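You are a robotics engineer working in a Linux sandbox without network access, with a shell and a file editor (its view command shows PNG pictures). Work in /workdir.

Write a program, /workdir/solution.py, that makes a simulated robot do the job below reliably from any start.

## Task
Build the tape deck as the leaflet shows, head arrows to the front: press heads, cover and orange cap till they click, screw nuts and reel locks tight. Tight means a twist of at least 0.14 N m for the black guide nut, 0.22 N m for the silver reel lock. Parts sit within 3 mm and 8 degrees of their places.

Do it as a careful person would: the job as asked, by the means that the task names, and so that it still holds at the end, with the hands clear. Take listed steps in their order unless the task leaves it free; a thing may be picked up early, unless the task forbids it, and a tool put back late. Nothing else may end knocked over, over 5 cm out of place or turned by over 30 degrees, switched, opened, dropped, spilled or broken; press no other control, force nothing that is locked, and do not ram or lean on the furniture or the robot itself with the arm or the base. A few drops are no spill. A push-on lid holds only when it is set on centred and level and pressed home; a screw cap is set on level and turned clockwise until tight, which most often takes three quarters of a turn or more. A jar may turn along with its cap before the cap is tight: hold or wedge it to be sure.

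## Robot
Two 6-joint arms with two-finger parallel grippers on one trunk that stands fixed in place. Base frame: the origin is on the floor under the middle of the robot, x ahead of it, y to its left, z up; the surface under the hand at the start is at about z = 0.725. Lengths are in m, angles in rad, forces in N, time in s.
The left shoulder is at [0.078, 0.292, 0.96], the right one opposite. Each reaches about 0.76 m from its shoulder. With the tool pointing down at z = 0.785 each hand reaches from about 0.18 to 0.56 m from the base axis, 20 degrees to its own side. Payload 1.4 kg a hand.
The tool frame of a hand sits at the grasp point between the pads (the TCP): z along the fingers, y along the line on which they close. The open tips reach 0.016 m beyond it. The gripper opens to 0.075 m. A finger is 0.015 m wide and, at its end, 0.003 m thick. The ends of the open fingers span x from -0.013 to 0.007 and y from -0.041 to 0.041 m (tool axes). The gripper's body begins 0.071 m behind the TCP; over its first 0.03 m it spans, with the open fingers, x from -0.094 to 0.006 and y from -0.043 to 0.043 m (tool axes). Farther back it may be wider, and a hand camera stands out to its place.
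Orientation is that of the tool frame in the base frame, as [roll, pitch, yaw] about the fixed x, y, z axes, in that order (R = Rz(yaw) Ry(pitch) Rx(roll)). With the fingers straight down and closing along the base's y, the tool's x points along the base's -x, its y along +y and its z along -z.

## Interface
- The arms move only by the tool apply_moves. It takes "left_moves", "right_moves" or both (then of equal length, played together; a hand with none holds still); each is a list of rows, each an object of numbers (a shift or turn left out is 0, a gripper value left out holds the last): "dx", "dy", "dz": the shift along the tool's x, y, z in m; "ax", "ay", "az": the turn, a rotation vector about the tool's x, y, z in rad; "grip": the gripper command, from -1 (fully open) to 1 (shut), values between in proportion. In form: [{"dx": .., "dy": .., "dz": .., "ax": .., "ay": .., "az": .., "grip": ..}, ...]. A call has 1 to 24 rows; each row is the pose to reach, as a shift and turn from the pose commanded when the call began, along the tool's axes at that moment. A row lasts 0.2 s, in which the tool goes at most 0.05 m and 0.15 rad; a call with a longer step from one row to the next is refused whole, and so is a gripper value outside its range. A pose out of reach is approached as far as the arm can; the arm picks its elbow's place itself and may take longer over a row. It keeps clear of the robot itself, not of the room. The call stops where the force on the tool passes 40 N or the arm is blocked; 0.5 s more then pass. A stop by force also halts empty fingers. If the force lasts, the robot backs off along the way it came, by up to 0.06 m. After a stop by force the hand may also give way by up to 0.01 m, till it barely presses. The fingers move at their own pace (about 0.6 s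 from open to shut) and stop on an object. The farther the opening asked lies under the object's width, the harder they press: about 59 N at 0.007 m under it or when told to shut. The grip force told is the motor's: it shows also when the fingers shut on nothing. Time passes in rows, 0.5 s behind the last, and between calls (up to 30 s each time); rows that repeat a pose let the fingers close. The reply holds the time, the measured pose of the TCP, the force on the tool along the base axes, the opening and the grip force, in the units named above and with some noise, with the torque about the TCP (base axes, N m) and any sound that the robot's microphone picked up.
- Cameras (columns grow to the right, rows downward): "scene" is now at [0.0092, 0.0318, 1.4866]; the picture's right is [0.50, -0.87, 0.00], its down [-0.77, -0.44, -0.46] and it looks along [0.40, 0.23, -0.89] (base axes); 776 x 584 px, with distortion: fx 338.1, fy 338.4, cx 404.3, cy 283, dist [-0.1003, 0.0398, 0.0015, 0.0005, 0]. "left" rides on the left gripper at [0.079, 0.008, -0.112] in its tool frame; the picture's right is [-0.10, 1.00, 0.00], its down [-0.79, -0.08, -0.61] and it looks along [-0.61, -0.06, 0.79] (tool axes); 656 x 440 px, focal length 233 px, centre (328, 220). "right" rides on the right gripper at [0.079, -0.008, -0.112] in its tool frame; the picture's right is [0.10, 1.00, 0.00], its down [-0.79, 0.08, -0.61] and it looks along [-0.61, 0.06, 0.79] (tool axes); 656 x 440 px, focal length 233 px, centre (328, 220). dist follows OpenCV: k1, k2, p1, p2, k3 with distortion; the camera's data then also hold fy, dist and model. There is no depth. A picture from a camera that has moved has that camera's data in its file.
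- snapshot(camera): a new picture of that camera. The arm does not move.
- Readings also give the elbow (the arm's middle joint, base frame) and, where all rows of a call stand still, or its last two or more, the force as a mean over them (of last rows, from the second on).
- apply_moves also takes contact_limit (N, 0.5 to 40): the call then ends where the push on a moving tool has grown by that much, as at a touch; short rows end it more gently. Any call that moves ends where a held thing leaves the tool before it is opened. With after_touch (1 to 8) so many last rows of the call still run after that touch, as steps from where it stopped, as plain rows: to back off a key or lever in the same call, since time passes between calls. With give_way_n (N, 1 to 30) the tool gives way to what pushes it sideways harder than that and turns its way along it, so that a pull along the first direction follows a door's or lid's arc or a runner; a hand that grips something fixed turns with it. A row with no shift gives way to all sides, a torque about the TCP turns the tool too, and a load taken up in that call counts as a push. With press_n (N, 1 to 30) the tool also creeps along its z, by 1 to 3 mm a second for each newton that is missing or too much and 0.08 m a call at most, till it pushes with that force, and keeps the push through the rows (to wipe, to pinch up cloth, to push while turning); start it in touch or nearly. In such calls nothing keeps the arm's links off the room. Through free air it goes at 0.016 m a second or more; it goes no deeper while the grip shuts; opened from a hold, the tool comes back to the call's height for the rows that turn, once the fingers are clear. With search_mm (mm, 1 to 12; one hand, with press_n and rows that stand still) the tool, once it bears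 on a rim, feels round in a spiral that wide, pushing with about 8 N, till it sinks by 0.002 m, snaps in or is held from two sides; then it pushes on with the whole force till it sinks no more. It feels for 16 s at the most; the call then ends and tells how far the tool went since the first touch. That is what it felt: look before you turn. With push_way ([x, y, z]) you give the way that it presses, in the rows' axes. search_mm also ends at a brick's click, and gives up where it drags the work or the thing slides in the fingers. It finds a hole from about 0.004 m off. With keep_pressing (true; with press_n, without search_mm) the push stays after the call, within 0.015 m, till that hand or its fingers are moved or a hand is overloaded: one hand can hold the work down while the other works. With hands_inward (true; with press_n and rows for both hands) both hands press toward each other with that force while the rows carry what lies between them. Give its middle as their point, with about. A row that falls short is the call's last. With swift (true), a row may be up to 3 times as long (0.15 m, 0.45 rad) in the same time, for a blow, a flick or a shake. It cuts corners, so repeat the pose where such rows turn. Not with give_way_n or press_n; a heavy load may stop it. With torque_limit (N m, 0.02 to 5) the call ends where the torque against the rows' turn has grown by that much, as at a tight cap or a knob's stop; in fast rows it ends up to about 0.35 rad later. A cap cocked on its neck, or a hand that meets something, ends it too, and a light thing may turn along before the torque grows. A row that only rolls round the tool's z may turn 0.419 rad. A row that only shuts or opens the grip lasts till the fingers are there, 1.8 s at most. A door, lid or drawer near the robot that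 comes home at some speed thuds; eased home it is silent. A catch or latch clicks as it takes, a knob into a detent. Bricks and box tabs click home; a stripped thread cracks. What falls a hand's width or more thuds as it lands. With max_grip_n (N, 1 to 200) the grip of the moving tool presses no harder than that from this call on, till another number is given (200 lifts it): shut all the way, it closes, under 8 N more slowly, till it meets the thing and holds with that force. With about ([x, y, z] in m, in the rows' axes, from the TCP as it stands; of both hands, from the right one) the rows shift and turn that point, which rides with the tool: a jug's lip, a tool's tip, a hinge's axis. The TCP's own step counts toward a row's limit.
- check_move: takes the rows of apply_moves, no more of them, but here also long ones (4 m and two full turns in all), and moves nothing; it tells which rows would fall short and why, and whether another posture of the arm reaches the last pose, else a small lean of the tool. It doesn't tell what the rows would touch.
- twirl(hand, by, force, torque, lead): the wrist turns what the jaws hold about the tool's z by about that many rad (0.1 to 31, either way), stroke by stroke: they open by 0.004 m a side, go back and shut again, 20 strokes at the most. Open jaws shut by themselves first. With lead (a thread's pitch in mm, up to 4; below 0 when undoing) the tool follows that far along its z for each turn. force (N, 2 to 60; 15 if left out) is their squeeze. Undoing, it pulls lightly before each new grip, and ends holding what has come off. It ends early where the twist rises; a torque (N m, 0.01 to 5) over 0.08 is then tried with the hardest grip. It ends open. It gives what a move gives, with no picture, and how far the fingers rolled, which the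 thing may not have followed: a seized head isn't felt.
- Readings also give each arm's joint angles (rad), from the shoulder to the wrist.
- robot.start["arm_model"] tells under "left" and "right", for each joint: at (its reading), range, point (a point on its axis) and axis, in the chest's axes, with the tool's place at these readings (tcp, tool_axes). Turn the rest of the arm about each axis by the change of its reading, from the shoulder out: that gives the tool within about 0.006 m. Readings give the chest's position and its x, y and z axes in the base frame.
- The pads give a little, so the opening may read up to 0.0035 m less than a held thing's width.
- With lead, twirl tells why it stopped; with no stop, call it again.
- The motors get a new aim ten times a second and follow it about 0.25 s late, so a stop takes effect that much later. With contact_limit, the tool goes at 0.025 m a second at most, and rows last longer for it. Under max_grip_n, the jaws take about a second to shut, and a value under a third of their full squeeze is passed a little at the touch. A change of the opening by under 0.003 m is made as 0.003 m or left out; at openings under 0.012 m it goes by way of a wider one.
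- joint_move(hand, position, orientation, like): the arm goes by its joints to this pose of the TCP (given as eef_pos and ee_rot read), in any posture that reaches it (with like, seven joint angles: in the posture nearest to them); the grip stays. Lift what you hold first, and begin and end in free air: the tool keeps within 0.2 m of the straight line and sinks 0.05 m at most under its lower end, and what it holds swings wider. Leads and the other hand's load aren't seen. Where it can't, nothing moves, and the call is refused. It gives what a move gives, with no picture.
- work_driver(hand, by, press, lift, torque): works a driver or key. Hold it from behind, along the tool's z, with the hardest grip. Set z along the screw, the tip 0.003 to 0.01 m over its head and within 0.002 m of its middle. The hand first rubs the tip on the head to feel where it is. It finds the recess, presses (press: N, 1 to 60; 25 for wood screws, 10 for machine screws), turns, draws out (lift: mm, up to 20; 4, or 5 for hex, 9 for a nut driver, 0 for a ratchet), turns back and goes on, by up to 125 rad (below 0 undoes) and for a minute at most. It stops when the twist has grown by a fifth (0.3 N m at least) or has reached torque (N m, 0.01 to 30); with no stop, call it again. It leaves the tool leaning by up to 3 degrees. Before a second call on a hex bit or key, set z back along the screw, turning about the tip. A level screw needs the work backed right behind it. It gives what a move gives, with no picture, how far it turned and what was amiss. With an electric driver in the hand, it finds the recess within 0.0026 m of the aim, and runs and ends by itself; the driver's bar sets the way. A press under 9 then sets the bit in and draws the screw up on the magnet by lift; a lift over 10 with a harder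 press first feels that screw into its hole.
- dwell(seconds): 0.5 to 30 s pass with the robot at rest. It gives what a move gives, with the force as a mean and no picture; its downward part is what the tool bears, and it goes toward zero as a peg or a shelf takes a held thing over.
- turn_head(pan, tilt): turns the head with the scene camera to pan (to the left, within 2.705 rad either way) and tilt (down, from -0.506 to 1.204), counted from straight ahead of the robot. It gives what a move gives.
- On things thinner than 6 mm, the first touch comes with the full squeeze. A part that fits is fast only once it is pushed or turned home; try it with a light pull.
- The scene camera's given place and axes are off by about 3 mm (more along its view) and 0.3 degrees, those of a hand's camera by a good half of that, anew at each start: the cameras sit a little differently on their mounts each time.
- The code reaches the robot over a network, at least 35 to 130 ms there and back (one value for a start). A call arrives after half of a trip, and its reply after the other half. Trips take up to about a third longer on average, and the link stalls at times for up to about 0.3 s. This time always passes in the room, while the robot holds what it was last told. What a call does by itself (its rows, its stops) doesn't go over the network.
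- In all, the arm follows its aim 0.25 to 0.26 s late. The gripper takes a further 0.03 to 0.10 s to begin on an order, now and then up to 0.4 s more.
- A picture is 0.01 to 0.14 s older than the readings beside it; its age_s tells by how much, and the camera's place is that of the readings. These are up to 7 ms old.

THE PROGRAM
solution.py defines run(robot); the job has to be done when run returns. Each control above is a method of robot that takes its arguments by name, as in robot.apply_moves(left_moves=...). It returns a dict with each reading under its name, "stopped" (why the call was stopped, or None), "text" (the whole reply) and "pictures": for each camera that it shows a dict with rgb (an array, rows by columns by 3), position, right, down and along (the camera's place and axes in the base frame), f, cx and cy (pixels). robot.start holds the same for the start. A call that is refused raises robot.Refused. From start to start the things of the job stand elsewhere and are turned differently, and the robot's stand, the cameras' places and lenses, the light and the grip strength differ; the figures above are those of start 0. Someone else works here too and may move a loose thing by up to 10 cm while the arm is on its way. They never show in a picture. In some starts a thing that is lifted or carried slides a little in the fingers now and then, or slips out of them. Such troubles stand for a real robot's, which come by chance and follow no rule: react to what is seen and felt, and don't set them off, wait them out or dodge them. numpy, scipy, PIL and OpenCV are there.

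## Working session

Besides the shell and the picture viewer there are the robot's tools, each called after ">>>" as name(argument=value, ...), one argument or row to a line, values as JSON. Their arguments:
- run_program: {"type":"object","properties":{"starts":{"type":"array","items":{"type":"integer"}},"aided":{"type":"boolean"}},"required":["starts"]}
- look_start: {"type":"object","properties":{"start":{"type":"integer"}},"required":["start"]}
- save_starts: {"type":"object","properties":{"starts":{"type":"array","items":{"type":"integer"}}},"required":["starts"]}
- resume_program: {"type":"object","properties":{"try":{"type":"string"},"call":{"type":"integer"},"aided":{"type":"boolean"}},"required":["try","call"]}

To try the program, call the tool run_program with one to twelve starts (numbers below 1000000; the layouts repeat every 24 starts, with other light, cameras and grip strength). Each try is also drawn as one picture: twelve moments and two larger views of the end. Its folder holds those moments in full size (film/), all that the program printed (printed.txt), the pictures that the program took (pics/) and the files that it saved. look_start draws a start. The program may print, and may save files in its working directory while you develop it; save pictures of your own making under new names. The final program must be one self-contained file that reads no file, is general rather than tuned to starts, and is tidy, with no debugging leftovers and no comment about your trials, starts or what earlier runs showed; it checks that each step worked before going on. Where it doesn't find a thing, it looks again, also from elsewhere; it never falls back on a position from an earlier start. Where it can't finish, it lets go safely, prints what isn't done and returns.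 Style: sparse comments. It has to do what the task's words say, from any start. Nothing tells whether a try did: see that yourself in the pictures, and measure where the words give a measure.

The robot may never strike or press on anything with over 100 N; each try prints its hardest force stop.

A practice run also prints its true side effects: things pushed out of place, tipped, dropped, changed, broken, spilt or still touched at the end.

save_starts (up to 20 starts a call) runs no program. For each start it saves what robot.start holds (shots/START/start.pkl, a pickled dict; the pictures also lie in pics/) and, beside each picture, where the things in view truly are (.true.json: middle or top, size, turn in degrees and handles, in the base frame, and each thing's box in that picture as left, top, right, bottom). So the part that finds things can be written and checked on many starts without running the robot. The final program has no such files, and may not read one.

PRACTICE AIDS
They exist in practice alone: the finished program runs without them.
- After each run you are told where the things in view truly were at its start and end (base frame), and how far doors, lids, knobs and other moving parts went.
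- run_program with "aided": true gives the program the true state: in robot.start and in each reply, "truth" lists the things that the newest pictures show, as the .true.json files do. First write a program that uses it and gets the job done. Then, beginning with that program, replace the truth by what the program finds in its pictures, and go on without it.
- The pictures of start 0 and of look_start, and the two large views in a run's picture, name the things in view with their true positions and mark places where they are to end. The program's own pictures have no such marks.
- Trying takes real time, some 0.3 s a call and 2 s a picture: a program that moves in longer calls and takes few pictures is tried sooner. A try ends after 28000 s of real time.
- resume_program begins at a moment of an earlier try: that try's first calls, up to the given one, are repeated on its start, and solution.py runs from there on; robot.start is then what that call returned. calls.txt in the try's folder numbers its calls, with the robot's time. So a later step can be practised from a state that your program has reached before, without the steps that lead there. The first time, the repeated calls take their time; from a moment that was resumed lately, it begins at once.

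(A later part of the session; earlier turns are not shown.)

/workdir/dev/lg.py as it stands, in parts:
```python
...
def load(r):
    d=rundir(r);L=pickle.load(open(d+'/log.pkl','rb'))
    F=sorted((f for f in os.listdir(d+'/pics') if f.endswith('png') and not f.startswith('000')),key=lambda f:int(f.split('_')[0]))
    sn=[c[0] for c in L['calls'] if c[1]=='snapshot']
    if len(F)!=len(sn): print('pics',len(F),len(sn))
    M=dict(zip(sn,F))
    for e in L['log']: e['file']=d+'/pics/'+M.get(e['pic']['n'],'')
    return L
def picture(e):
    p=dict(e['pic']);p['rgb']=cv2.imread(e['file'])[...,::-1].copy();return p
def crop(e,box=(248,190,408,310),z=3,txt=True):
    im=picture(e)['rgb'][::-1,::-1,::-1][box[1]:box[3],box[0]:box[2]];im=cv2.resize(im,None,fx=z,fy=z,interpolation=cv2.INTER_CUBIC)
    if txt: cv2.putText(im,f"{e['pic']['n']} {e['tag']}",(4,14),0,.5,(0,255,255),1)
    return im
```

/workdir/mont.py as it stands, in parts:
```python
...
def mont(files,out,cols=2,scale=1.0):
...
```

```bash
cd /workdir && cat src/30_vision.py src/40_arm.py
```

```text
# ---------------------------------------------------------------- vision

def lens_pose(picture):
    axes = np.column_stack([picture[k] for k in ("right", "down", "along")])
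    return frame(np.array(picture["position"]) * 1e3, Rotation.from_matrix(axes).as_rotvec())


class View:
    """A picture without distortion, and the camera's pose."""

    def __init__(self, picture, pose=None):
        self.f = picture["f"]
        self.centre = np.array([picture["cx"], picture["cy"]]) - .5
        self.rgb = np.float32(picture["rgb"])
        if np.any(picture.get("dist", 0)):
            lens = np.array([[self.f, 0, self.centre[0]], [0, self.f, self.centre[1]], [0, 0, 1]])
            real = lens.copy()
            real[1, 1] = picture.get("fy", self.f)
            self.rgb = cv2.undistort(self.rgb, real, np.array(picture["dist"]), None, lens)
        self.pose = lens_pose(picture) if pose is None else pose

    def project(self, T, points):
        """Pixels and camera coordinates of points given in the frame T."""
        local = put(inv(self.pose) @ T, points)
        return local[..., :2] / np.maximum(local[..., 2:], 5) * self.f + self.centre, local

    def sample(self, pixels, image=None, how=cv2.INTER_CUBIC):
        pixels = np.float32(pixels)
        return cv2.remap(self.rgb if image is None else image, pixels[..., 0], pixels[..., 1], how,
                         borderMode=cv2.BORDER_REPLICATE)

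    def shows(self, T, points, blockers):
        pixels, local = self.project(T, points)
        inside = (local[:, 2] > 20) & (pixels > 4).all(1) & (pixels < np.array(self.rgb.shape[1::-1]) - 5).all(1)
        inside[inside] = ~blockers.hides(self.pose[:3, 3], put(T, points[inside]), 1.5)
        return inside

    def visible_edges(self, shape, T, blockers):
        eye = put(inv(T), self.pose[:3, 3])
        edges = shape.seen_from(eye)
        edges = edges[self.shows(T, edges[:, :3], blockers)]
        return edges[~shape.solids.hides(eye, edges[:, :3], -.35)]

    def match_edges(self, edges, T, reach):
        """For each edge point: the pixel where the picture has that edge, its normal, and a weight."""
        at = self.project(T, edges[:, :3])[0]
        along = self.project(T, edges[:, :3] + .1 * edges[:, 3:6])[0] - at
        along /= norm(along)[:, None] + 1e-12
        normal = along[:, ::-1] * (1, -1)
        normal *= np.sign(((self.project(T, edges[:, :3] + .1 * edges[:, 6:9])[0] - at) * normal).sum(1))[:, None]
        steps = np.arange(-reach - 2, reach + 2.1, .5)
        across = at[:, None] + steps[:, None] * normal[:, None]
        profile = sum(self.sample(across + k * along[:, None]) for k in (-.8, 0, .8)) / 3
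        slope = 2 * gaussian_filter1d(profile, 1.4, axis=1, order=1)
        tint = edges[:, None, 9:12]
        response = np.where(tint.any(2), -(slope * tint).sum(2), norm(slope) / 1.7)
        best = (response * np.exp(-.5 * (steps / reach) ** 2))[:, 3:-3].argmax(1) + 3
        before, peak, after = (response[np.arange(len(best)), best + k] for k in (-1, 0, 1))
        fine = np.clip(.5 * (before - after) / np.minimum(before - 2 * peak + after, -1e-6), -1, 1)
        found = (peak > 1.5) & (np.abs(steps[best]) < reach)
        spread = edges[:, 12] * np.hypot(1, 6 / np.maximum(peak, 1))
        return edges[:, :3], at + normal * (steps[best] + fine / 2)[:, None], normal, found / spread ** 2

    def match_words(self, words, T):
        matches = []
        for x, y, a, b in words:
            patch = np.stack(np.meshgrid(np.arange(x - a, x + a + .1, .5), np.arange(y - b, y + b + .1, .5), PAINT), -1)
            patch = patch[:, :, 0]
            light = self.sample(self.project(T, patch)[0]) @ BRIGHT
            ink = np.maximum(light - 1.15 * np.percentile(light, 30, axis=0).mean(), 0)
            if ink.max() > 15:
                pixel = self.project(T, (patch * ink[..., None]).sum((0, 1)) / ink.sum())[0]
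                matches.append(([(x, y, PAINT)] * 2, [pixel] * 2, np.eye(2), [6., 6.]))
        return matches

    def fit(self, shape, prior, doubt, blockers, reaches=(6, 4, 3, 2), start=None):
        """Pulls the shape's pose onto the picture's edges; doubt is the prior pose's covariance."""
        T = prior if start is None else start
        firmness = np.linalg.inv(doubt)
        for k, reach in enumerate(reaches):
            if k % 2 == 0:
                edges = self.visible_edges(shape, T, blockers)
                words = [(x, y, a, b) for x, y, a, b in shape.words if self.shows(
                    T, corners((x - a, x, x + a), (y - b, y + b), [PAINT]), blockers + shape.solids.at(lift(T, -3))).all()]
            if len(edges) < 8:
                return Fit(prior, doubt, 0, 0)
            matches = [self.match_edges(edges, T, reach)] + self.match_words(words, T)
            points, pixels, normals, trust = (np.concatenate(column) for column in zip(*matches))
            for _ in range(3):
                at, local = self.project(T, points)
                depth = np.maximum(local[:, 2], 5)
                pull = np.c_[normals, -(normals * local[:, :2]).sum(1) / depth] * (self.f / depth)[:, None]
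                pull = pull @ self.pose[:3, :3].T
                jacobian = np.c_[pull, np.cross(points @ T[:3, :3].T, pull)]
                miss = ((at - pixels) * normals).sum(1)
                weighted = jacobian.T * (trust / (1 + (4 * miss / reach) ** 2))
                information = weighted @ jacobian + firmness
                T = nudge(T, -np.linalg.solve(information, weighted @ miss + firmness @ twist(prior, T)))
        hits = int(((trust > 0) & (np.abs(miss) < .8)).sum())
        return Fit(T, np.linalg.inv(information), hits, hits / len(miss))


class Fit:
    def __init__(self, pose, doubt, hits, share):
        self.pose, self.doubt, self.hits, self.share = pose, doubt, hits, share


def spread(shift, turn):
    return np.diag(np.r_[np.broadcast_to(shift, 3), np.broadcast_to(turn, 3) * DEG] ** 2)


# ---------------------------------------------------------------- arm

DOWN = frame(turn=(0, np.pi, 0))
LINKS = np.array([(0, 0, 0), (20, 0, 0), (0, 0, 264), (245, 0, 60), (0, 0, -74), (0, 0, 0)], float)
AXES = np.eye(3)[[2, 1, 1, 1, 0, 2]]
WRIST = np.array([-44, 0, -166.3])
LOWEST = np.array([-2.5, -1.5, -1.33, -3.1, -1.5, -2.06])
HIGHEST = np.array([2.5, 2.05, 1.48, -.035, 1.5, 2.06])


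def tool_turn(heading, pitch):
    """Fingers down, then leaning towards the heading; they close across it."""
    return spin(heading) @ frame(turn=(0, -pitch, 0)) @ DOWN


class Linkage:
    def __init__(self, side):
        self.base = np.array([60., 300. if side == "left" else -300., 960.])

    def joints(self, q):
        T, frames = frame(self.base), []
        for link, axis, angle in zip(LINKS, AXES, q):
            T = T @ frame(link, axis * angle)
            frames.append(T)
        return frames

    def forward(self, q):
        return self.joints(q)[-1] @ frame(WRIST) @ DOWN

    def jacobian(self, q, point):
        frames = np.array(self.joints(q))
        axes = np.einsum("nij,nj->ni", frames[:, :3, :3], AXES)
        return np.c_[np.cross(axes, point - frames[:, :3, 3]), axes].T

    def angles(self, T):
        R = T[:3, :3] @ DOWN[:3, :3]
        wrist = T[:3, 3] - R @ WRIST - self.base
        turn = np.arctan2(wrist[1], wrist[0])
        R = spin(-turn)[:3, :3] @ R
        pitch = np.arctan2(R[0, 2], R[2, 2])
        out = norm(wrist[:2]) - LINKS[1, 0] - LINKS[4, 2] * np.sin(pitch)
        up = wrist[2] - LINKS[4, 2] * np.cos(pitch)
        upper, fore = norm(LINKS[2:4])
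        bend = np.arccos(np.clip((out ** 2 + up ** 2 - upper ** 2 - fore ** 2) / (2 * upper * fore), -1, 1))
        shoulder = np.arctan2(out, up) - np.arctan2(fore * np.sin(bend), upper + fore * np.cos(bend))
        elbow = bend - np.arctan2(LINKS[3, 0], LINKS[3, 2])
        return np.array([turn, shoulder, elbow, pitch - shoulder - elbow, -np.arcsin(R[1, 2]),
                         np.arctan2(R[1, 0], R[1, 1])])


def leeway(q):
    """How far the joints are from their limits; a straight elbow counts sooner."""
    return min((q - LOWEST - (0, 0, .25, 0, 0, 0)).min(), (HIGHEST - q).min())


class Calibration:
    """Kalman filter for what lies between the motors' readings and the true poses of the hand and the deck."""
    OFFSET, PLAY, SHIFT, MOUNT, DECK = slice(0, 6), slice(6, 12), slice(12, 15), slice(15, 21), slice(21, 27)
    PLAY_SIZE = np.array([.2, .08, .08, .15, .2, .2]) * DEG

    def __init__(self, linkage, mount):
        self.linkage, self.mount = linkage, mount
        self.deck = np.eye(4)
        self.x = np.zeros(27)
        self.forget()

    def forget(self):
        self.P = np.diag(np.r_[np.array([1.2, 1.2, 1.2, 2.5, 2.5, 2.5]) * DEG, self.PLAY_SIZE, [6] * 3,
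                               [1.2] * 3, [.2 * DEG] * 3, 4, 4, .3, np.array([.3, .3, 1]) * DEG] ** 2)

    def error(self):
        return self.x[self.OFFSET] + self.x[self.PLAY]

    def tool(self, q):
        return frame(self.x[self.SHIFT]) @ self.linkage.forward(q + self.error())

    def lens(self):
        return self.mount @ frame(*self.x[self.MOUNT].reshape(2, 3))

    def camera(self, q):
        return self.tool(q) @ self.lens()

    def reading(self, T):
        return self.linkage.angles(frame(-self.x[self.SHIFT]) @ T) - self.error()

    def moved(self, travel):
        keep = np.ones(27)
        keep[self.PLAY] = np.exp(-norm(travel) / .3)
        keep[6] *= np.exp(-abs(travel[0]) / .02)
        self.x *= keep
        self.P *= np.outer(keep, keep)
        self.P[self.PLAY, self.PLAY] += np.diag(self.PLAY_SIZE ** 2 * (1 - keep[self.PLAY] ** 2))

    def sensitivity(self, q):
        """How the deck would seem to move in the picture with each unknown."""
        camera, origin = self.camera(q), self.deck[:3, 3]
        R = camera[:3, :3]
        joints = self.linkage.jacobian(q + self.error(), origin - self.x[self.SHIFT])
        mount = np.block([[R, np.cross(R.T, origin - camera[:3, 3]).T], [np.zeros((3, 3)), R]])
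        return np.c_[-joints, -joints, -np.eye(6)[:, :3], -mount, np.eye(6)]

    def doubt(self, q):
        H = self.sensitivity(q)
        return H @ self.P @ H.T + spread(.1, .02)

    def update(self, q, fit):
        doubt = self.doubt(q)
        gain = self.P @ self.sensitivity(q).T @ np.linalg.inv(doubt)
        self.x += gain @ twist(self.deck, fit.pose)
        self.P -= gain @ (doubt - fit.doubt) @ gain.T
        self.deck = nudge(self.deck, self.x[self.DECK])
        self.x[self.DECK] = 0


class Arm:
    def __init__(self, robot, side):
        self.robot, self.side = robot, side
        self.linkage = Linkage(side)
        self.aim = self.read_pose(robot.start)
        self.q = self.linkage.angles(self.aim)
        self.calibration = Calibration(self.linkage, inv(self.aim) @ lens_pose(robot.start["pictures"][side]))
        self.trim = np.zeros(6)
        self.goal = self.pose
        self.read(robot.start)

    def read_pose(self, reply):
        turn = Rotation.from_euler("xyz", reply[self.side + "_ee_rot"])
        return frame(np.array(reply[self.side + "_eef_pos"]) * 1e3, turn.as_rotvec())

    def read(self, reply):
        q = self.linkage.angles(self.read_pose(reply))
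        self.calibration.moved(q - self.q)
        self.q, self.reply = q, reply
        self.opening = reply[self.side + "_finger_gap"] * 1e3
        self.force = np.array(reply.get(self.side + "_mean force", reply[self.side + "_contact_force"]))
        return reply

    @property
    def pose(self):
        return self.calibration.tool(self.q)

    def resync(self):
        """Takes the measured pose for the commanded one, after a call that has moved the latter."""
        self.aim, self.goal, self.trim = self.linkage.forward(self.q), self.pose, np.zeros(6)

    def bearing(self, point):
        return np.arctan2(*(point - self.linkage.base)[1::-1])

    def solve(self, T):
        """Joint readings for the pose; the tool leans outwards as far as it must."""
        axis = spin(self.bearing(T[:3, 3]))[:3, 1]
        for lean in np.arange(0, 70, 1.) * DEG:
            q = self.calibration.reading(swing(T, T[:3, 3], -lean * axis))
            if leeway(q) > 0:
                return q
        raise Trouble("a pose is out of reach")

    def play(self, path, opening=None, **options):
        """Sends the arm through these joint readings; tells why it stopped early, if it did."""
        path = [np.clip(q + self.trim, LOWEST + (0, 0, .06, 0, 0, 0), HIGHEST - .005) for q in path]
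        while path:
            rows, start = [], inv(self.aim)
            while path and len(rows) < 24 and norm(twist(np.eye(4), start @ self.aim)[3:]) < 1.4:
                T = self.linkage.forward(path[0])
                step = twist(self.aim, T)
                if norm(step[:3]) > 46 or norm(step[3:]) > .132:
                    path.insert(0, (self.linkage.angles(self.aim) + path[0]) / 2)
                    continue
                path.pop(0)
                self.aim = T
                step = twist(np.eye(4), start @ T) / (1e3, 1e3, 1e3, 1, 1, 1)
                rows.append(dict(zip(("dx", "dy", "dz", "ax", "ay", "az"), step.tolist())))
                if opening is not None:
                    rows[-1]["grip"] = float(np.clip(1 - opening / 37.5, -1, 1))
            stopped = self.read(self.robot.apply_moves(**{self.side + "_moves": rows}, **options))["stopped"]
            if stopped:
                self.resync()
                return stopped

    def line(self, A, B, pace):
        step = twist(A, B)
        n = int(max(norm(step[:3]) / pace, norm(step[3:]) / .12)) + 1
        return [self.solve(nudge(A, step * k / n)) for k in range(1, n + 1)]

    def glide(self, T, pace=20, rest=0, **options):
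        path = self.line(self.goal, T, pace)
        self.goal = T
        return self.play(path + path[-1:] * rest, **options)

    def travel(self, T, height, **options):
        """Up to the height, across by the joints, and down to the pose."""
        start, end = (lift(A, max(0, height - A[2, 3])) for A in (self.goal, T))
        a, b = self.solve(start), self.solve(end)
        across = []
        n = int(max(np.abs(b - a).max() / .11, norm(end[:3, 3] - start[:3, 3]) / 35)) + 1
        for share in np.arange(1, n + 1) / n:
            A = self.calibration.tool(a + (b - a) * share)
            across.append(self.solve(lift(A, max(0, height - A[2, 3]))))
        path = self.line(self.goal, start, 25) + across + self.line(end, T, 25)
        self.goal, self.trim = T, np.zeros(6)
        return self.play(path + path[-1:], **options)

    def settle(self, T, within=.5, tries=5):
        """Works against the joints' friction until the readings say the tool is there."""
        self.goal = T
        for _ in range(tries):
            miss = twist(self.pose, T)
            if norm(miss[:3]) < within and norm(miss[3:]) < within * DEG:
                break
            q = self.solve(T)
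            before = self.linkage.angles(self.aim) - self.q
            self.trim = np.clip(before, -.03, .03)
            stopped = self.play([q])
            if stopped:
                return stopped

    def grip(self, opening, **options):
        return self.play([self.linkage.angles(self.aim) - self.trim] * 2, opening, **options)

    def snapshot(self):
        picture = self.robot.snapshot(camera=self.side)["pictures"][self.side]
        q = self.linkage.angles(lens_pose(picture) @ inv(self.calibration.mount))
        self.calibration.moved(q - self.q)
        self.q = q
        return View(picture, self.calibration.camera(q))
```

```bash
cd /workdir && cat dev/rec.py dev/exp2.py dev/fake.py dev/lg.py dev/dyn.py mont.py
```

```text
# ---- dev recording
import pickle as _pk, time as _time
np.set_printoptions(suppress=True, precision=2, linewidth=220)
_out = open('out.txt', 'w')
LOG = []
class Rec:
    def __init__(s, robot):
        s.r = robot; s.start = robot.start; s.Refused = robot.Refused; s.n = 0; s.truth = {}; s.calls = []; s.last = None; s.pic = None
        s.note(robot.start)
    def note(s, r):
        if 'truth' in r and r['truth']: s.things = r['truth']
    def __getattr__(s, k):
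        f = getattr(s.r, k)
        def g(**kw):
            r = f(**kw); s.n += 1; s.note(r)
            s.calls.append((s.n, k, kw, {a: b for a, b in r.items() if a not in ('pictures', 'truth')}))
            if k == 'snapshot':
                p = r['pictures'][kw['camera']]; s.pic = dict({a: b for a, b in p.items() if a != 'rgb'}, n=s.n, cam=kw['camera'])
            else:
                ex = {a: b for a, b in r.items() if a not in s.start and 'joints allow' not in a and 'mean force' not in a and a != 'truth'}
                if ex or r.get('stopped'): P('   !!', k, r.get('stopped'), ex)
            return r
        return g
R_ = None
def P(*a): print(R_.n if R_ else 0, *[round(float(x), 2) if isinstance(x, (float, np.floating)) else x for x in a], file=_out, flush=True)
def dump():
    _pk.dump(dict(log=LOG, calls=R_.calls, start={k: v for k, v in R_.start.items() if k != 'pictures'}), open('log.pkl', 'wb'))
_TAB={0: [0.2747, 0.1912, 1.0336, 0.3183, -0.1003, 0.9754], 1: [0.3115, 0.238, 0.9749, 0.2668, -0.061, 1.0151], 2: [0.2397, 0.487, 1.0292, 0.2569, -0.0906, 1.024], 3: [0.236, 0.4948, 0.9752, 0.2627, -0.0839, 1.0265], 4: [0.3073, 0.2484, 1.0272, 0.2702, -0.033, 0.9759], 5: [0.3197, 0.2322, 1.0042, 0.3138, -0.1122, 0.9754], 6: [0.2962, 0.2603, 1.0335, 0.2703, -0.0302, 1.0028], 7: [0.2296, 0.4999, 0.975, 0.2662, -0.0585, 0.9761], 8: [0.2381, 0.4885, 1.0052, 0.2661, -0.0619, 0.9752], 9: [0.2066, 0.5149, 0.9746, 0.3001, -0.3992, 0.9749], 10: [0.3252, 0.2249, 1.0121, 0.3187, -0.1002, 0.9755], 11: [0.1999, 0.5248, 1.0183, 0.2724, -0.0236, 0.9766], 12: [0.3162, 0.2362, 0.975, 0.2638, -0.0693, 0.9753], 13: [0.2288, 0.5001, 0.9747, 0.2703, -0.0343, 0.9758], 14: [0.2307, 0.4967, 0.9754, 0.2625, -0.0767, 0.9754], 15: [0.232, 0.498, 0.9751, 0.2701, -0.045, 0.9962], 16: [0.2414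, 0.4852, 1.0075, 0.2565, -0.0952, 1.0226], 17: [0.232, 0.4999, 0.9756, 0.3191, -0.0966, 0.9757], 18: [0.1992, 0.5179, 1.0181, 0.2716, -0.0208, 0.9757], 19: [0.2391, 0.4929, 0.9743, 0.2573, -0.0828, 1.014], 20: [0.2283, 0.496, 1.0054, 0.3192, -0.0985, 0.9756], 21: [0.2302, 0.4931, 1.0216, 0.3148, -0.1086, 0.9756], 22: [0.2077, 0.5133, 1.0268, 0.2715, -0.0252, 1.0003], 23: [0.2525, 0.4739, 0.9756, 0.3194, -0.0987, 0.9767]}
def layout(robot): return min(_TAB,key=lambda k:norm(np.array(_TAB[k])-np.r_[robot.start['left_eef_pos'],robot.start['right_eef_pos']]))

def truth_pose(t):
    return spin(t['yaw'] * DEG, (t['centre'][0] * 1e3, t['centre'][1] * 1e3, t['foot_top_z'][0] * 1e3))
def grasp(kind, heading, pitch):
    return frame((0, 0, kind.tips + 6 * np.cos(pitch) + 7.5 * abs(np.sin(pitch)))) @ tool_turn(heading, pitch) @ frame((0, 0, -10))
def coarse(view, T):
    f = cv2.GaussianBlur(view.rgb, (0, 0), 1.5); s = f.sum(2) + 20
    blue = np.clip((f[..., 2] - f[..., 0]) / s * 25 + .6, 0, 1) * np.clip(1.5 - (f[..., 1] - f[..., 2]) / s * 30, 0, 1) * np.clip((s - 110) / 40, 0, 1)
    org = np.clip(((f[..., 0] - f[..., 1]) / s - .12) * 10, 0, 1); dark = np.clip((190 - s) / 60, 0, 1)
    O = np.array([(x, 126, 0) for x in range(-160, 161, 20)] + [(s * 171, y, 0) for s in (1, -1) for y in range(-110, 120, 15)])
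    I = np.array([(x, 115, 0) for x in range(-160, 161, 20)] + [(s * 160, y, 0) for s in (1, -1) for y in range(-100, 120, 15)])
    S = np.array([(x, -111, 0) for x in range(-160, 161, 10)]); K = np.vstack([24 * circle(12) + (*a, 6) for a in SPINDLES])
    g = np.radians(np.arange(-8, 8.1, 1)); w = corners(g, g, g); Q = Rotation.from_rotvec(w).as_matrix(); sc = 0
    for Pp, im, k in [(I, blue, 1), (O, blue, -1), (S, org, 1.5), (K, dark, 1)]:
        Y = (put(T, Pp) - view.pose[:3, 3]) @ Q.transpose(0, 2, 1) @ view.pose[:3, :3]; uv = Y[..., :2] / np.maximum(Y[..., 2:], 5) * view.f + view.centre
        sc = sc + k * view.sample(uv, im, cv2.INTER_LINEAR).sum(1)
    return [swing(T, view.pose[:3, 3], w[i]) for i in np.argsort(-sc)[:12:2]]
def run(robot):
    global R_
    R_ = robot = Rec(robot)
    try: exp(robot)
    except Exception:
        import traceback; P(traceback.format_exc()); print(traceback.format_exc()[-600:])
    dump()
def exp(robot):
    L, R = Arm(robot, 'left'), Arm(robot, 'right'); cal = L.calibration
    for a, s in ((L, 1), (R, -1)):
        a.play([np.array([s * 1.3, -.2, 0, -.5, 0, 0])]); a.goal = a.pose
    robot.snapshot(camera='scene'); things = list(robot.things); LOG.append(dict(tag='scene', pic=robot.pic, truth=things))
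    d = [t for t in things if 'deck' in t['name']][0]; TD = truth_pose(d); TD[2, 3] = DECK_Z; cal.deck = TD.copy(); cal.P[21:, 21:] *= 1e-4
    loose = [[t['name'], truth_pose(t)] for t in things if 'deck' not in t['name']]
    placed = []; held = [None]
    kinds = {s.kind.name: s.kind for s in LEAFLET}
    def look(tag, first=False, **kw):
        v = L.snapshot(); B = gripper(L.opening).at(L.pose)
        for k, T in placed: B = B + k.shape.solids.at(cal.deck @ T)
        if held[0]: B = B + held[0][0].shape.solids.at(L.pose @ held[0][1])
        if first: f = max((v.fit(DECK, cal.deck, cal.doubt(L.q), B, (10, 6, 4, 3, 2, 2), T) for T in coarse(v, cal.deck)), key=lambda f: f.hits)
        else: f = v.fit(DECK, cal.deck, cal.doubt(L.q), B)
        before = L.pose; seen = f.pose @ inv(cal.deck); cam0 = v.pose
        dd = twist(cal.deck, f.pose); mh = dd @ np.linalg.solve(cal.doubt(L.q), dd)
        if f.hits > 40 and f.share > .6 and (mh < 40 or first): cal.update(L.q, f)
        if first: cal.forget(); cal.P[21:, 21:] *= 1e-4
        P('  look', tag, f.hits, f.share, mh, twist(before, L.pose) / [1, 1, 1, DEG, DEG, DEG])
        LOG.append(dict(tag=tag, pic=robot.pic, truth=robot.things, q=L.q, tool=L.pose, cam=cal.camera(L.q), deck=cal.deck, opening=L.opening, hits=f.hits, share=f.share, aim=L.aim, placed=[(k.name, T) for k, T in placed], **kw))
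        return v
    def near(name, p):
        c = [t for t in robot.things if t['name'] == name]
        return min(c, key=lambda t: norm(np.array(t['centre']) * 1e3 - p)) if c else None
    def tr(name, T):
        t = near(name, T[:3, 3])
        return None if t is None else np.r_[np.array(t['centre']) * 1e3 - put(T, [0, 0, kinds[name].height / 2]), wrap(t['yaw'] * DEG - yaw_of(T)) / DEG, t['tilt']]
    c = TD[:3, 3]
    lay = layout(robot); P('layout', lay)
    if lay == 19: return dynamics(robot, L)
    for i, (dx, dy, z, h, p) in enumerate([(-90, 0, 960, 0, 10), (-80, 60, 900, -50, 5), (-80, -60, 900, 50, 10)]):
        L.travel(frame((c[0] + dx, c[1] + dy, z)) @ tool_turn(h * DEG, p * DEG), 900); look('deck', i == 0)
    for dy, x in ((250, 430), (-220, 430)):
        if 1:
            p = np.array([x, c[1] + dy, 930]); L.travel(frame(p) @ tool_turn(L.bearing(p), 0), 900); look('survey')
            for t in robot.things:
                if t['name'] in kinds and not any(l[0] == t['name'] and norm(l[1][:3, 3] - truth_pose(t)[:3, 3]) < 110 for l in loose): loose.append([t['name'], truth_pose(t)])
    P('cal', cal.x[:6] / DEG, cal.x[12:18])

    for n, p in (('head cover', (511, c[1] - 268, 737)), ('orange roller cap', (453, c[1] + 240, 737))):
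        if not any(l[0] == n for l in loose): loose.append([n, spin(-np.pi / 2, p)])
    board = Solids.hull(corners((360, 690), (c[1] - 365, c[1] + 365), (700, 737)))
    def settle(T, within=.7, tries=2):
        L.goal = T
        for _ in range(tries):
            if norm(twist(L.pose, T)[:3]) < within: break
            L.trim = np.clip(L.linkage.angles(L.aim) - L.q, -.03, .03); q = L.solve(T); L.play([(q + L.q) / 2, q, q])
    def u(e): return e / [1, 1, 1, DEG, DEG, DEG]
    def snd(): return [l for l in L.reply['text'].split('\n') if not l.startswith(('left_', 'right_', 'chest', 'head pan', 'clock'))]
    for si in {7: [0, 2, 3], 12: [4, 5, 6], 13: [7, 9, 11], 9: [13, 15], 0: [8, 10, 12], 1: [14, 16], 10: [0, 1, 2, 3]}[lay]:
        step = LEAFLET[si]; kind = step.kind; seat = cal.deck @ step.seat
        it = min([l for l in loose if l[0] == kind.name], key=lambda l: norm(l[1][:3, 3] - seat[:3, 3])); loose[:] = [l for l in loose if l is not it]; T = it[1]
        obst = DECK.solids.at(cal.deck) + board
        for k, A in placed: obst = obst + k.shape.solids.at(cal.deck @ A)
        for n, A in loose: obst = obst + kinds[n].shape.solids.at(A)
        def cost(A, op, up):
            q = [cal.reading(lift(A, z)) for z in (0, up)]; lw = min(map(leeway, q))
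            if lw < .08: return 1e9
            cl = (gripper(op) + CAMERA_BOX).at(A).clearance(obst)
            return 1e9 if cl < .5 else 30 / cl + 3 / lw + 4 * abs(q[0][5]) + 10 * abs(q[0][4])
        best = (1e8, None)
        for pitch in np.arange(20 if kind is LOCK else 0, 46, 5) * DEG:
            if kind.turns:
                for h in (kind.turns if kind is COVER else (0, 90, 180, -90)):
                    G = grasp(kind, h * DEG, pitch); cc = cost(T @ G, kind.width + 16, 10) + cost(seat @ G, kind.width + 5, step.pin + 6) + pitch / DEG + (50 if h not in kind.turns else 0)
                    if cc < best[0]: best = (cc, T @ G, seat @ G, pitch)
            else:
                def side(A, op, up): return min(((cost(A @ G, op, up), A @ G) for G in (grasp(kind, L.bearing(A[:3, 3]) - yaw_of(A) + h * DEG, pitch) for h in range(-105, 106, 15))), key=lambda x: x[0])
                a, b = side(T, kind.width + 16, 10), side(seat, kind.width + 6, step.pin + 6); cc = a[0] + b[0] + pitch / DEG
                if cc < best[0]: best = (cc, a[1], b[1], pitch)
        if best[1] is None: P('NO PLAN', kind.name); continue
        _, A, B, pitch = best
        P('==', si, kind.name, 'cost', best[0], 'pitch', pitch / DEG, cal.reading(A) / DEG, cal.reading(B) / DEG)
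        for att in range(4):
            L.travel(lift(A, 40), 880, opening=kind.width + 18); look('above', kind=kind.name)
            t = near(kind.name, T[:3, 3])
            if t: T2 = truth_pose(t); P('  moved', twist(T, T2)); A = (T2 @ inv(T) if kind.turns else frame(T2[:3, 3] - T[:3, 3])) @ A; T = T2
            L.trim = np.clip(L.linkage.angles(L.aim) - L.q, -.02, .02); L.glide(A, 10, rest=1); settle(A, 1.2, 1); P('  at', u(twist(A, L.pose)), L.force); look('at', kind=kind.name)
            t = near(kind.name, T[:3, 3])
            if t is None or norm(truth_pose(t)[:3, 3] - T[:3, 3]) < 4: break
        L.grip(0); P('  gripped', L.opening, L.reply['left_gripper_force']); G = inv(L.pose) @ T; G[1, 3] -= put(G, [0, 0, kind.tips + 6])[1]; held[0] = (kind, G)
        look('gripped', kind=kind.name); P('  truth', tr(kind.name, L.pose @ G))
        H = lift(B, step.pin + 12); st = L.travel(H, 885); look('hover', kind=kind.name, step=si)
        e = tr(kind.name, L.pose @ G); P('  truth-model', e)
        if st or e is None or norm(e[:3]) > 15: P('LOST'); L.grip(60); held[0] = None; continue
        B = frame(-e[:3] - (put(B @ G, [0, 0, 0]) - seat[:3, 3])) @ B
        L.trim = np.clip(L.linkage.angles(L.aim) - L.q, -.02, .02); L.glide(lift(B, step.pin + 3), 3, rest=1); look('hover', kind=kind.name, step=si); P('  truth-seat', tr(kind.name, seat), u(twist(B, L.pose)))
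        settle(lift(B, step.pin + 2)); P('  start', u(twist(B, L.pose)))
        w = L.aim[:3, :3].T @ -UP; t0 = L.reply['clock']
        L.play([L.linkage.angles(L.aim) - L.trim] * 10, press_n=22 if step.fixing == 'click' else 6, search_mm=5, push_way=w.tolist()); P('  SEARCH', L.reply['clock'] - t0, snd(), u(twist(B, L.pose)), L.force); L.resync()
        look('searched', kind=kind.name, step=si); P('  truth-seat', tr(kind.name, seat))
        for k in range(3):
            if L.force[2] < 4: break
            L.glide(lift(L.goal, min(30, (L.force[2] - 2) / .55)), 10, rest=2); P('  relax', u(twist(B, L.pose)), L.force); L.resync()
        if step.fixing == 'screw':
            look('relaxed', kind=kind.name, step=si); e = tr(kind.name, seat); P('  truth-seat', e)
            axis = seat[:3, 3]; z = e[2]; half = (55 if pitch == 0 else 40) * DEG
            def at(h, z): return lift(spin(L.bearing(axis) + h, axis), z) @ grasp(kind, 0, pitch)
            h0 = wrap(yaw_of(B @ DOWN) - L.bearing(axis))
            for k in range(14):
                n = int((h0 + half) / .125) + 1; path = [L.solve(at(h, z - 5)) for h in np.linspace(h0, -half, n + 1)]
                st = L.play(path + path[-1:] * 2, torque_limit=step.torque + .1); M = L.reply['left_ft_torque']; e2 = twist(at(-half, z), L.pose)
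                look('stroke', kind=kind.name, step=si); e = tr(kind.name, seat); P('  STROKE', k, st, M, L.force, u(e2), 'truth', e, snd()); z = e[2]
                if st:
                    for j in range(4):
                        L.play([L.solve(swing(L.goal, axis, -UP * (j + 1) * 3 * DEG))] * 3); P('   more', L.reply['left_ft_torque'], u(twist(L.goal, L.pose)), L.force, snd())
                    look('stroke', kind=kind.name, step=si); P('   truth', tr(kind.name, seat)); break
                L.trim = np.zeros(6); L.play([L.solve(at(-half, z))] * 2, kind.width + 12)
                path = [L.solve(at(h, z)) for h in np.linspace(-half, half, 8)]; L.play(path + path[-1:]); P('   back', u(twist(at(half, z), L.pose))); L.goal = at(half, z); L.grip(0); h0 = half
            L.resync()
        L.grip(L.opening + 8); held[0] = None; placed.append((kind, step.seat)); L.resync()
        L.glide(lift(L.goal, 45), 15, rest=1); look('after', kind=kind.name, step=si); P('  FINAL', kind.name, tr(kind.name, seat))
    L.travel(frame((400, 300, 950)) @ tool_turn(0, .2), 900); look('end')
def dynamics(robot, L):
    A = frame((440, 300, 890)) @ tool_turn(0, 0); L.travel(A, 900); rng = np.random.default_rng(0)
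    def rep(t, T): P(t, twist(T, L.pose)[:3], (L.linkage.angles(L.aim) - L.q) / DEG, np.array(L.reply['left_contact_force']))
    def wait(T, n=3):
        for _ in range(n): L.read(robot.dwell(seconds=.5)); rep('    wait', T)
    rep('arrive', A); wait(A)
    for d in [(0, 0, -2), (2, 0, 0), (-1, 0, 0), (0, 0, 3), (0, 1.5, 0), (-3, -3, 0)]:
        A = frame(d) @ A; L.glide(A); rep(f'step{d}', A); wait(A, 2)
    for rest in (1, 3):
        for d in [(0, 0, -2), (2, 0, 0), (-1, 0, 0), (0, 0, 3), (0, 1.5, 0), (-3, -3, 0)]:
            A = frame(d) @ A; L.glide(A, rest=rest); rep(f'step{d} rest{rest}', A); wait(A, 1)
    for pace in (1, 3, 8):
        L.glide(lift(A, 24), 10); rep('up', L.goal)
        for k in range(4): L.glide(lift(L.goal, -8), pace * 1.01); rep(f'down pace {pace}', L.goal)
    for amp in (2, 4):
        for k in range(5):
            A = frame(np.r_[rng.normal(0, 1.5, 3)]) @ A; q = L.solve(A)
            L.play([q + s * amp * .2 * DEG * np.array([.5, .6, -1, 1, 1, 1]) for s in (1, -1, .8, -.6, .4, -.2, 0, 0)]); L.goal = A; rep(f'dither {amp}', A)
# kinematic stand-in, to catch plain errors before a real try
import pickle,json,sys,numpy as np
sys.path.insert(0,'/workdir')
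from scipy.spatial.transform import Rotation as Rot
class Fake:
    class Refused(Exception): pass
    def __init__(s,n):
        import core;s.c=core;s.start=pickle.load(open(f'/workdir/shots/{n}/start.pkl','rb'));s.S=dict(s.start);s.n=0
        s.T={h:core.frame(np.array(s.S[h+'_eef_pos'])*1e3,Rot.from_euler('xyz',s.S[h+'_ee_rot']).as_rotvec()) for h in('left','right')}
        s.M={h:core.inv(s.T[h])@core.lens_pose(s.start['pictures'][h]) for h in s.T};s.truth=[]
        for c in('scene','left','right'):
            for t in json.load(open(f'/workdir/shots/{n}/pics/000_{c}.true.json'))['things']:
                if not any(t['centre']==u['centre'] for u in s.truth): s.truth.append(t)
    def reply(s):
        for h,T in s.T.items():
            T=s.c.lift(T,max(0,getattr(s,'floor',0)-T[2,3]));s.S[h+'_eef_pos']=(T[:3,3]/1e3).tolist();s.S[h+'_ee_rot']=Rot.from_matrix(T[:3,:3]).as_euler('xyz').tolist()
        s.n+=1
        if s.n%9==0: s.S['left_contact_force']=[0,0,36]
        else: s.S['left_contact_force']=[0,0,0]
        return dict(s.S,truth=s.truth)
    def apply_moves(s,left_moves=None,right_moves=None,**k):
        for h,rows in(('left',left_moves),('right',right_moves)):
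            if not rows: continue
            assert len(rows)<=24;b=np.zeros(6)
            for r in rows:
                v=np.array([r[k] for k in('dx','dy','dz','ax','ay','az')]);assert np.linalg.norm((v-b)[:3])<.05 and np.linalg.norm((v-b)[3:])<.15;b=v
                if 'grip' in r: s.S[h+'_finger_gap']=.0375*(1-r['grip'])
            s.T[h]=s.T[h]@s.c.frame(v[:3]*1e3,v[3:])
        return s.reply()
    def twirl(s,**k): return s.reply()
    def dwell(s,**k): return s.reply()
    def snapshot(s,camera):
        p=dict(s.start['pictures'][camera])
        if camera!='scene':
            C=s.T[camera]@s.M[camera];p.update(position=C[:3,3]/1e3,right=C[:3,0],down=C[:3,1],along=C[:3,2],rgb=np.zeros_like(p['rgb']))
        return dict(pictures={camera:p},truth=s.truth)
if __name__=='__main__':
    import os;os.makedirs('/tmp/f',exist_ok=True);os.chdir('/tmp/f');import solution;solution.run(Fake(int(sys.argv[1])))
import pickle,cv2,numpy as np,sys,glob,os
sys.path.insert(0,'/workdir')
from mont import mont
np.set_printoptions(suppress=True,precision=2,linewidth=200)
def rundir(r): return glob.glob(f'/workdir/runs/{r}*')[0]
def load(r):
    d=rundir(r);L=pickle.load(open(d+'/log.pkl','rb'))
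    F=sorted((f for f in os.listdir(d+'/pics') if f.endswith('png') and not f.startswith('000')),key=lambda f:int(f.split('_')[0]))
    sn=[c[0] for c in L['calls'] if c[1]=='snapshot']
    if len(F)!=len(sn): print('pics',len(F),len(sn))
    M=dict(zip(sn,F))
    for e in L['log']: e['file']=d+'/pics/'+M.get(e['pic']['n'],'')
    return L
def picture(e):
    p=dict(e['pic']);p['rgb']=cv2.imread(e['file'])[...,::-1].copy();return p
def crop(e,box=(248,190,408,310),z=3,txt=True):
    im=picture(e)['rgb'][::-1,::-1,::-1][box[1]:box[3],box[0]:box[2]];im=cv2.resize(im,None,fx=z,fy=z,interpolation=cv2.INTER_CUBIC)
    if txt: cv2.putText(im,f"{e['pic']['n']} {e['tag']}",(4,14),0,.5,(0,255,255),1)
    return im
import sys;sys.path.insert(0,'/workdir/dev')
from lg import *
from core import *
def series(r,side='left'):
    L=load(r);k=Linkage(side);rp=lambda r:frame(np.array(r[side+'_eef_pos'])*1e3,Rotation.from_euler('xyz',r[side+'_ee_rot']).as_rotvec())
    aim=rp(L['start']);S=[]
    for n,name,kw,r in L['calls']:
        if name=='snapshot': continue
        rows=kw.get(side+'_moves');path=[]
        if rows:
            path=[aim@frame([x[a]*1e3 for a in('dx','dy','dz')],[x[a] for a in('ax','ay','az')]) for x in rows];aim=path[-1]
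        if r['stopped'] or name not in('apply_moves','dwell'): aim=rp(r)
        S.append(dict(n=n,path=[k.angles(T) for T in path],qa=k.angles(aim),q=k.angles(rp(r)),aim=aim,T=rp(r),t=r['clock'],F=np.array(r[side+'_contact_force']),M=np.array(r[side+'_ft_torque']),r=r,kw=kw))
    return S
if __name__=='__main__':
    S=series(sys.argv[1]);a,b=map(int,sys.argv[2:4])
    for p,s in zip(S,S[1:]):
        if a<=s['n']<=b: print(s['n'],len(s['path']),'daim',(s['qa']-p['qa'])/DEG,'dq',(s['q']-p['q'])/DEG,'lag',(s['qa']-s['q'])/DEG,s['F'])
import sys,cv2,numpy as np
def mont(files,out,cols=2,scale=1.0):
    ims=[cv2.imread(f) if isinstance(f,str) else f for f in files]
    ims=[cv2.resize(i,None,fx=scale,fy=scale,interpolation=cv2.INTER_CUBIC if scale>1 else cv2.INTER_AREA) for i in ims]
    h=max(i.shape[0] for i in ims);w=max(i.shape[1] for i in ims)
    rows=(len(ims)+cols-1)//cols
    M=np.zeros((rows*h,cols*w,3),np.uint8)
    for k,i in enumerate(ims):
        M[k//cols*h:k//cols*h+i.shape[0],k%cols*w:k%cols*w+i.shape[1]]=i
    cv2.imwrite(out,M)
if __name__=='__main__':
    mont(sys.argv[4:],sys.argv[1],int(sys.argv[2]),float(sys.argv[3]))
```

View /workdir/start0/pics/000_scene.png

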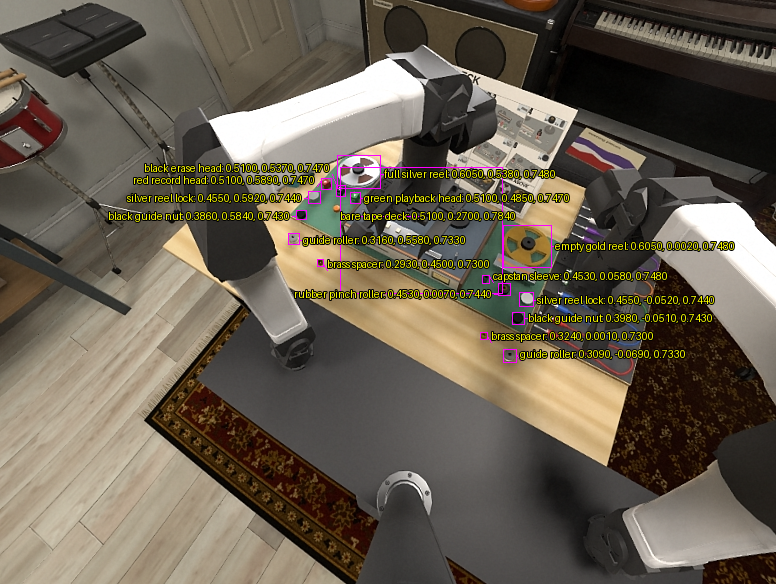

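```bash
cd /workdir && rm -f V7.pkl model.pkl model2.pkl sfm7.pkl sfm7b.pkl && cat > /tmp/a.py <<'E'
import sys;sys.path.insert(0,'/workdir/dev')
from lg import *
for r in ['009','010_start10','010_start12','010_start13','010_start9','010_start0','010_start1','010_start19']:
    L=load(r);print(r,' '.join(f"{e['pic']['n']}:{e['tag'][:4]}"+(':'+e['kind'].split()[-1][:4] if e['tag']=='above' else '') for e in L['log']))
L=load('010_start12')
mont([crop(e,(0,0,656,440),1) for e in L['log'] if e['tag'] in('deck','survey')]+[picture(L['log'][0])['rgb'][60:500,60:716,::-1]],'v/a.png',2)
E
python /tmp/a.py
```

```text
009 3:scen 5:deck 7:deck 10:deck 12:deck 14:surv 16:surv 19:surv 21:surv 23:abov:head 30:clos 37:at 39:grip 49:hove 55:hove 61:hove 67:hove 73:hove 92:down 96:afte 98:abov:head 105:clos 112:at 114:grip 125:hove 131:hove 137:hove 141:hove 147:hove 166:down 170:afte 173:abov:head 180:clos 187:at 189:grip 201:hove 207:hove 213:hove 219:hove 225:hove 244:down 248:afte 250:abov:slee 257:clos 264:at 266:grip 278:hove 284:hove 290:hove 295:hove 301:hove 312:down 316:afte 319:abov:roll 325:clos 332:at 334:grip 343:hove 349:hove 355:hove 361:hove 366:hove 374:down 378:afte 380:abov:spac 384:clos 391:at 393:grip 405:hove 411:hove 417:hove 423:hove 429:hove 439:down 443:afte 446:abov:spac 451:clos 458:at 460:grip 469:hove 475:hove 481:hove 487:hove 489:hove 499:down 503:afte 505:abov:roll 512:clos 519:at 521:grip 524:hove 530:hove 536:hove 540:hove 541:hove 551:down 555:afte 557:abov:roll 560:clos 567:at 569:grip 578:hove 584:hove 590:hove 594:hove 598:hove 616:down 620:afte 622:abov:nut 625:clos 632:at 634:grip 642:hove 648:hove 654:hove 660:hove 666:hove 677:down 680:twir 682:twir 684:twir 687:afte 689:abov:nut 696:clos 703:at 705:grip 715:hove 721:hove 727:hove 733:hove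 739:hove 746:down 749:twir 751:twir 753:twir 756:afte 760:abov:reel 763:clos 766:at 768:grip 777:hove 783:hove 789:hove 795:hove 801:hove 811:down 815:afte 817:abov:reel 824:clos 831:at 833:grip 842:hove 848:hove 854:hove 860:hove 866:hove 875:down 878:sear 882:afte 884:abov:lock 891:clos 898:at 900:grip 912:hove 918:hove 924:hove 930:hove 936:hove 948:down 952:afte 954:abov:lock 961:clos 968:at 970:grip 982:hove 988:hove 994:hove 1000:hove 1006:hove 1022:down 1026:afte 1028:end
010_start10 3:scen 5:deck 7:deck 10:deck 12:surv 14:surv 16:abov:head 19:at 21:grip 23:hove 25:hove 29:sear 33:afte 35:abov:head 38:at 40:grip 42:hove 44:hove 48:sear 52:afte 54:abov:head 57:at 59:grip 61:hove 63:hove 67:sear 72:afte 75:abov:cove 78:at 80:grip 82:hove 84:hove 88:sear 92:afte 95:end
010_start12 3:scen 5:deck 7:deck 10:deck 12:surv 14:surv 16:abov:slee 19:at 21:grip 24:hove 26:hove 30:sear 35:afte 38:abov:roll 41:at 43:grip 46:hove 48:hove 52:sear 57:afte 59:abov:cap 62:at 64:grip 66:hove 69:end
010_start13 4:scen 6:deck 8:deck 11:deck 13:surv 15:surv 18:abov:spac 20:at 22:grip 24:hove 26:hove 28:sear 33:afte 35:abov:roll 38:at 40:grip 42:hove 44:hove 48:sear 52:afte 54:abov:nut 57:at 59:grip 61:hove 63:hove 67:sear 70:rela 72:stro 79:stro 86:stro 93:stro 100:stro 107:stro 114:stro 121:stro 128:stro 135:stro 142:stro 149:stro 156:stro 163:stro 170:afte 172:end
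010_start9 3:scen 5:deck 7:deck 10:deck 12:surv 14:surv 16:abov:reel 19:at 21:grip 23:hove 26:abov:lock 29:at 31:grip 33:hove 35:hove 39:sear 42:rela 44:stro 49:stro 54:stro 59:stro 64:stro 69:stro 74:stro 79:stro 84:stro 87:afte 89:end
010_start0 3:scen 5:deck 7:deck 10:deck 12:surv 14:surv 16:abov:spac 19:at 21:grip 23:hove 25:hove 29:sear 33:afte 35:abov:roll 38:at 40:grip 42:hove 44:hove 48:sear 53:afte 55:abov:nut 58:at 60:grip 62:hove 64:hove 68:sear 70:rela 72:stro 77:stro 82:stro 87:stro 92:stro 97:stro 102:stro 107:stro 112:stro 117:stro 122:stro 127:stro 132:stro 137:stro 143:afte 145:end
010_start1 4:scen 6:deck 8:deck 11:deck 13:surv 15:surv 18:abov:spac 20:at 22:grip 24:hove 26:hove 28:sear 33:afte 35:abov:roll 38:at 40:grip 42:hove 44:hove 48:sear 52:afte 54:abov:nut 57:at 59:grip 61:hove 63:hove 67:sear 70:rela 72:stro 79:stro 86:stro 93:stro 100:stro 107:stro 114:stro 121:stro 128:stro 135:stro 142:stro 149:stro 156:stro 163:stro 170:afte 172:end
010_start19 3:scen
```

View /workdir/v/a.png

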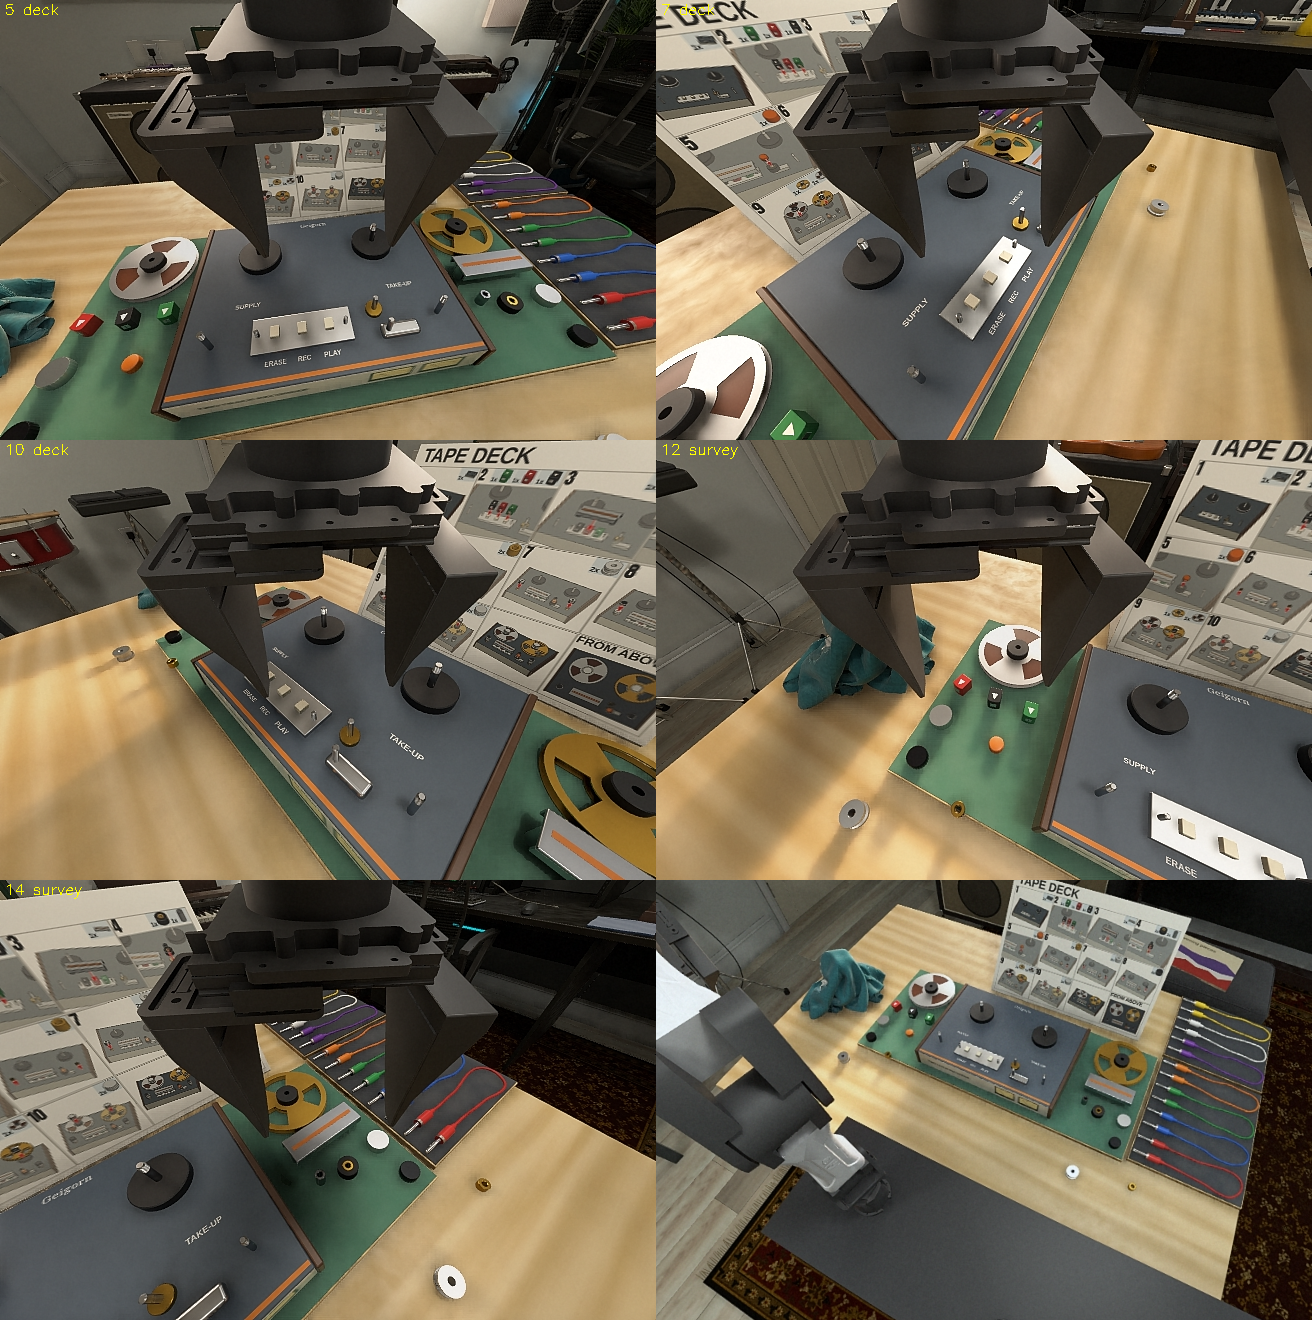

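```bash
cd /workdir && cat > /tmp/a.py <<'E'
import sys;sys.path.insert(0,'/workdir/dev')
from lg import *
def sel(r,ns,box=(258,170,398,310),z=2.4):
    L=load(r);return [crop(e,box,z) for n in ns for e in L['log'] if e['pic']['n']==n]
mont(sel('010_start12',[16,19,21,26,38,41,43,48,59,62,64,66])+sel('010_start10',[16,19,21,25,75,78,80,84]),'v/a.png',4)
mont(sel('009',[380,391,393,429,505,519,521,541,622,632,634,666,884,898,900,936,817,831,833,866]),'v/b.png',4)
E
python /tmp/a.py
```

```text
(no output)
```

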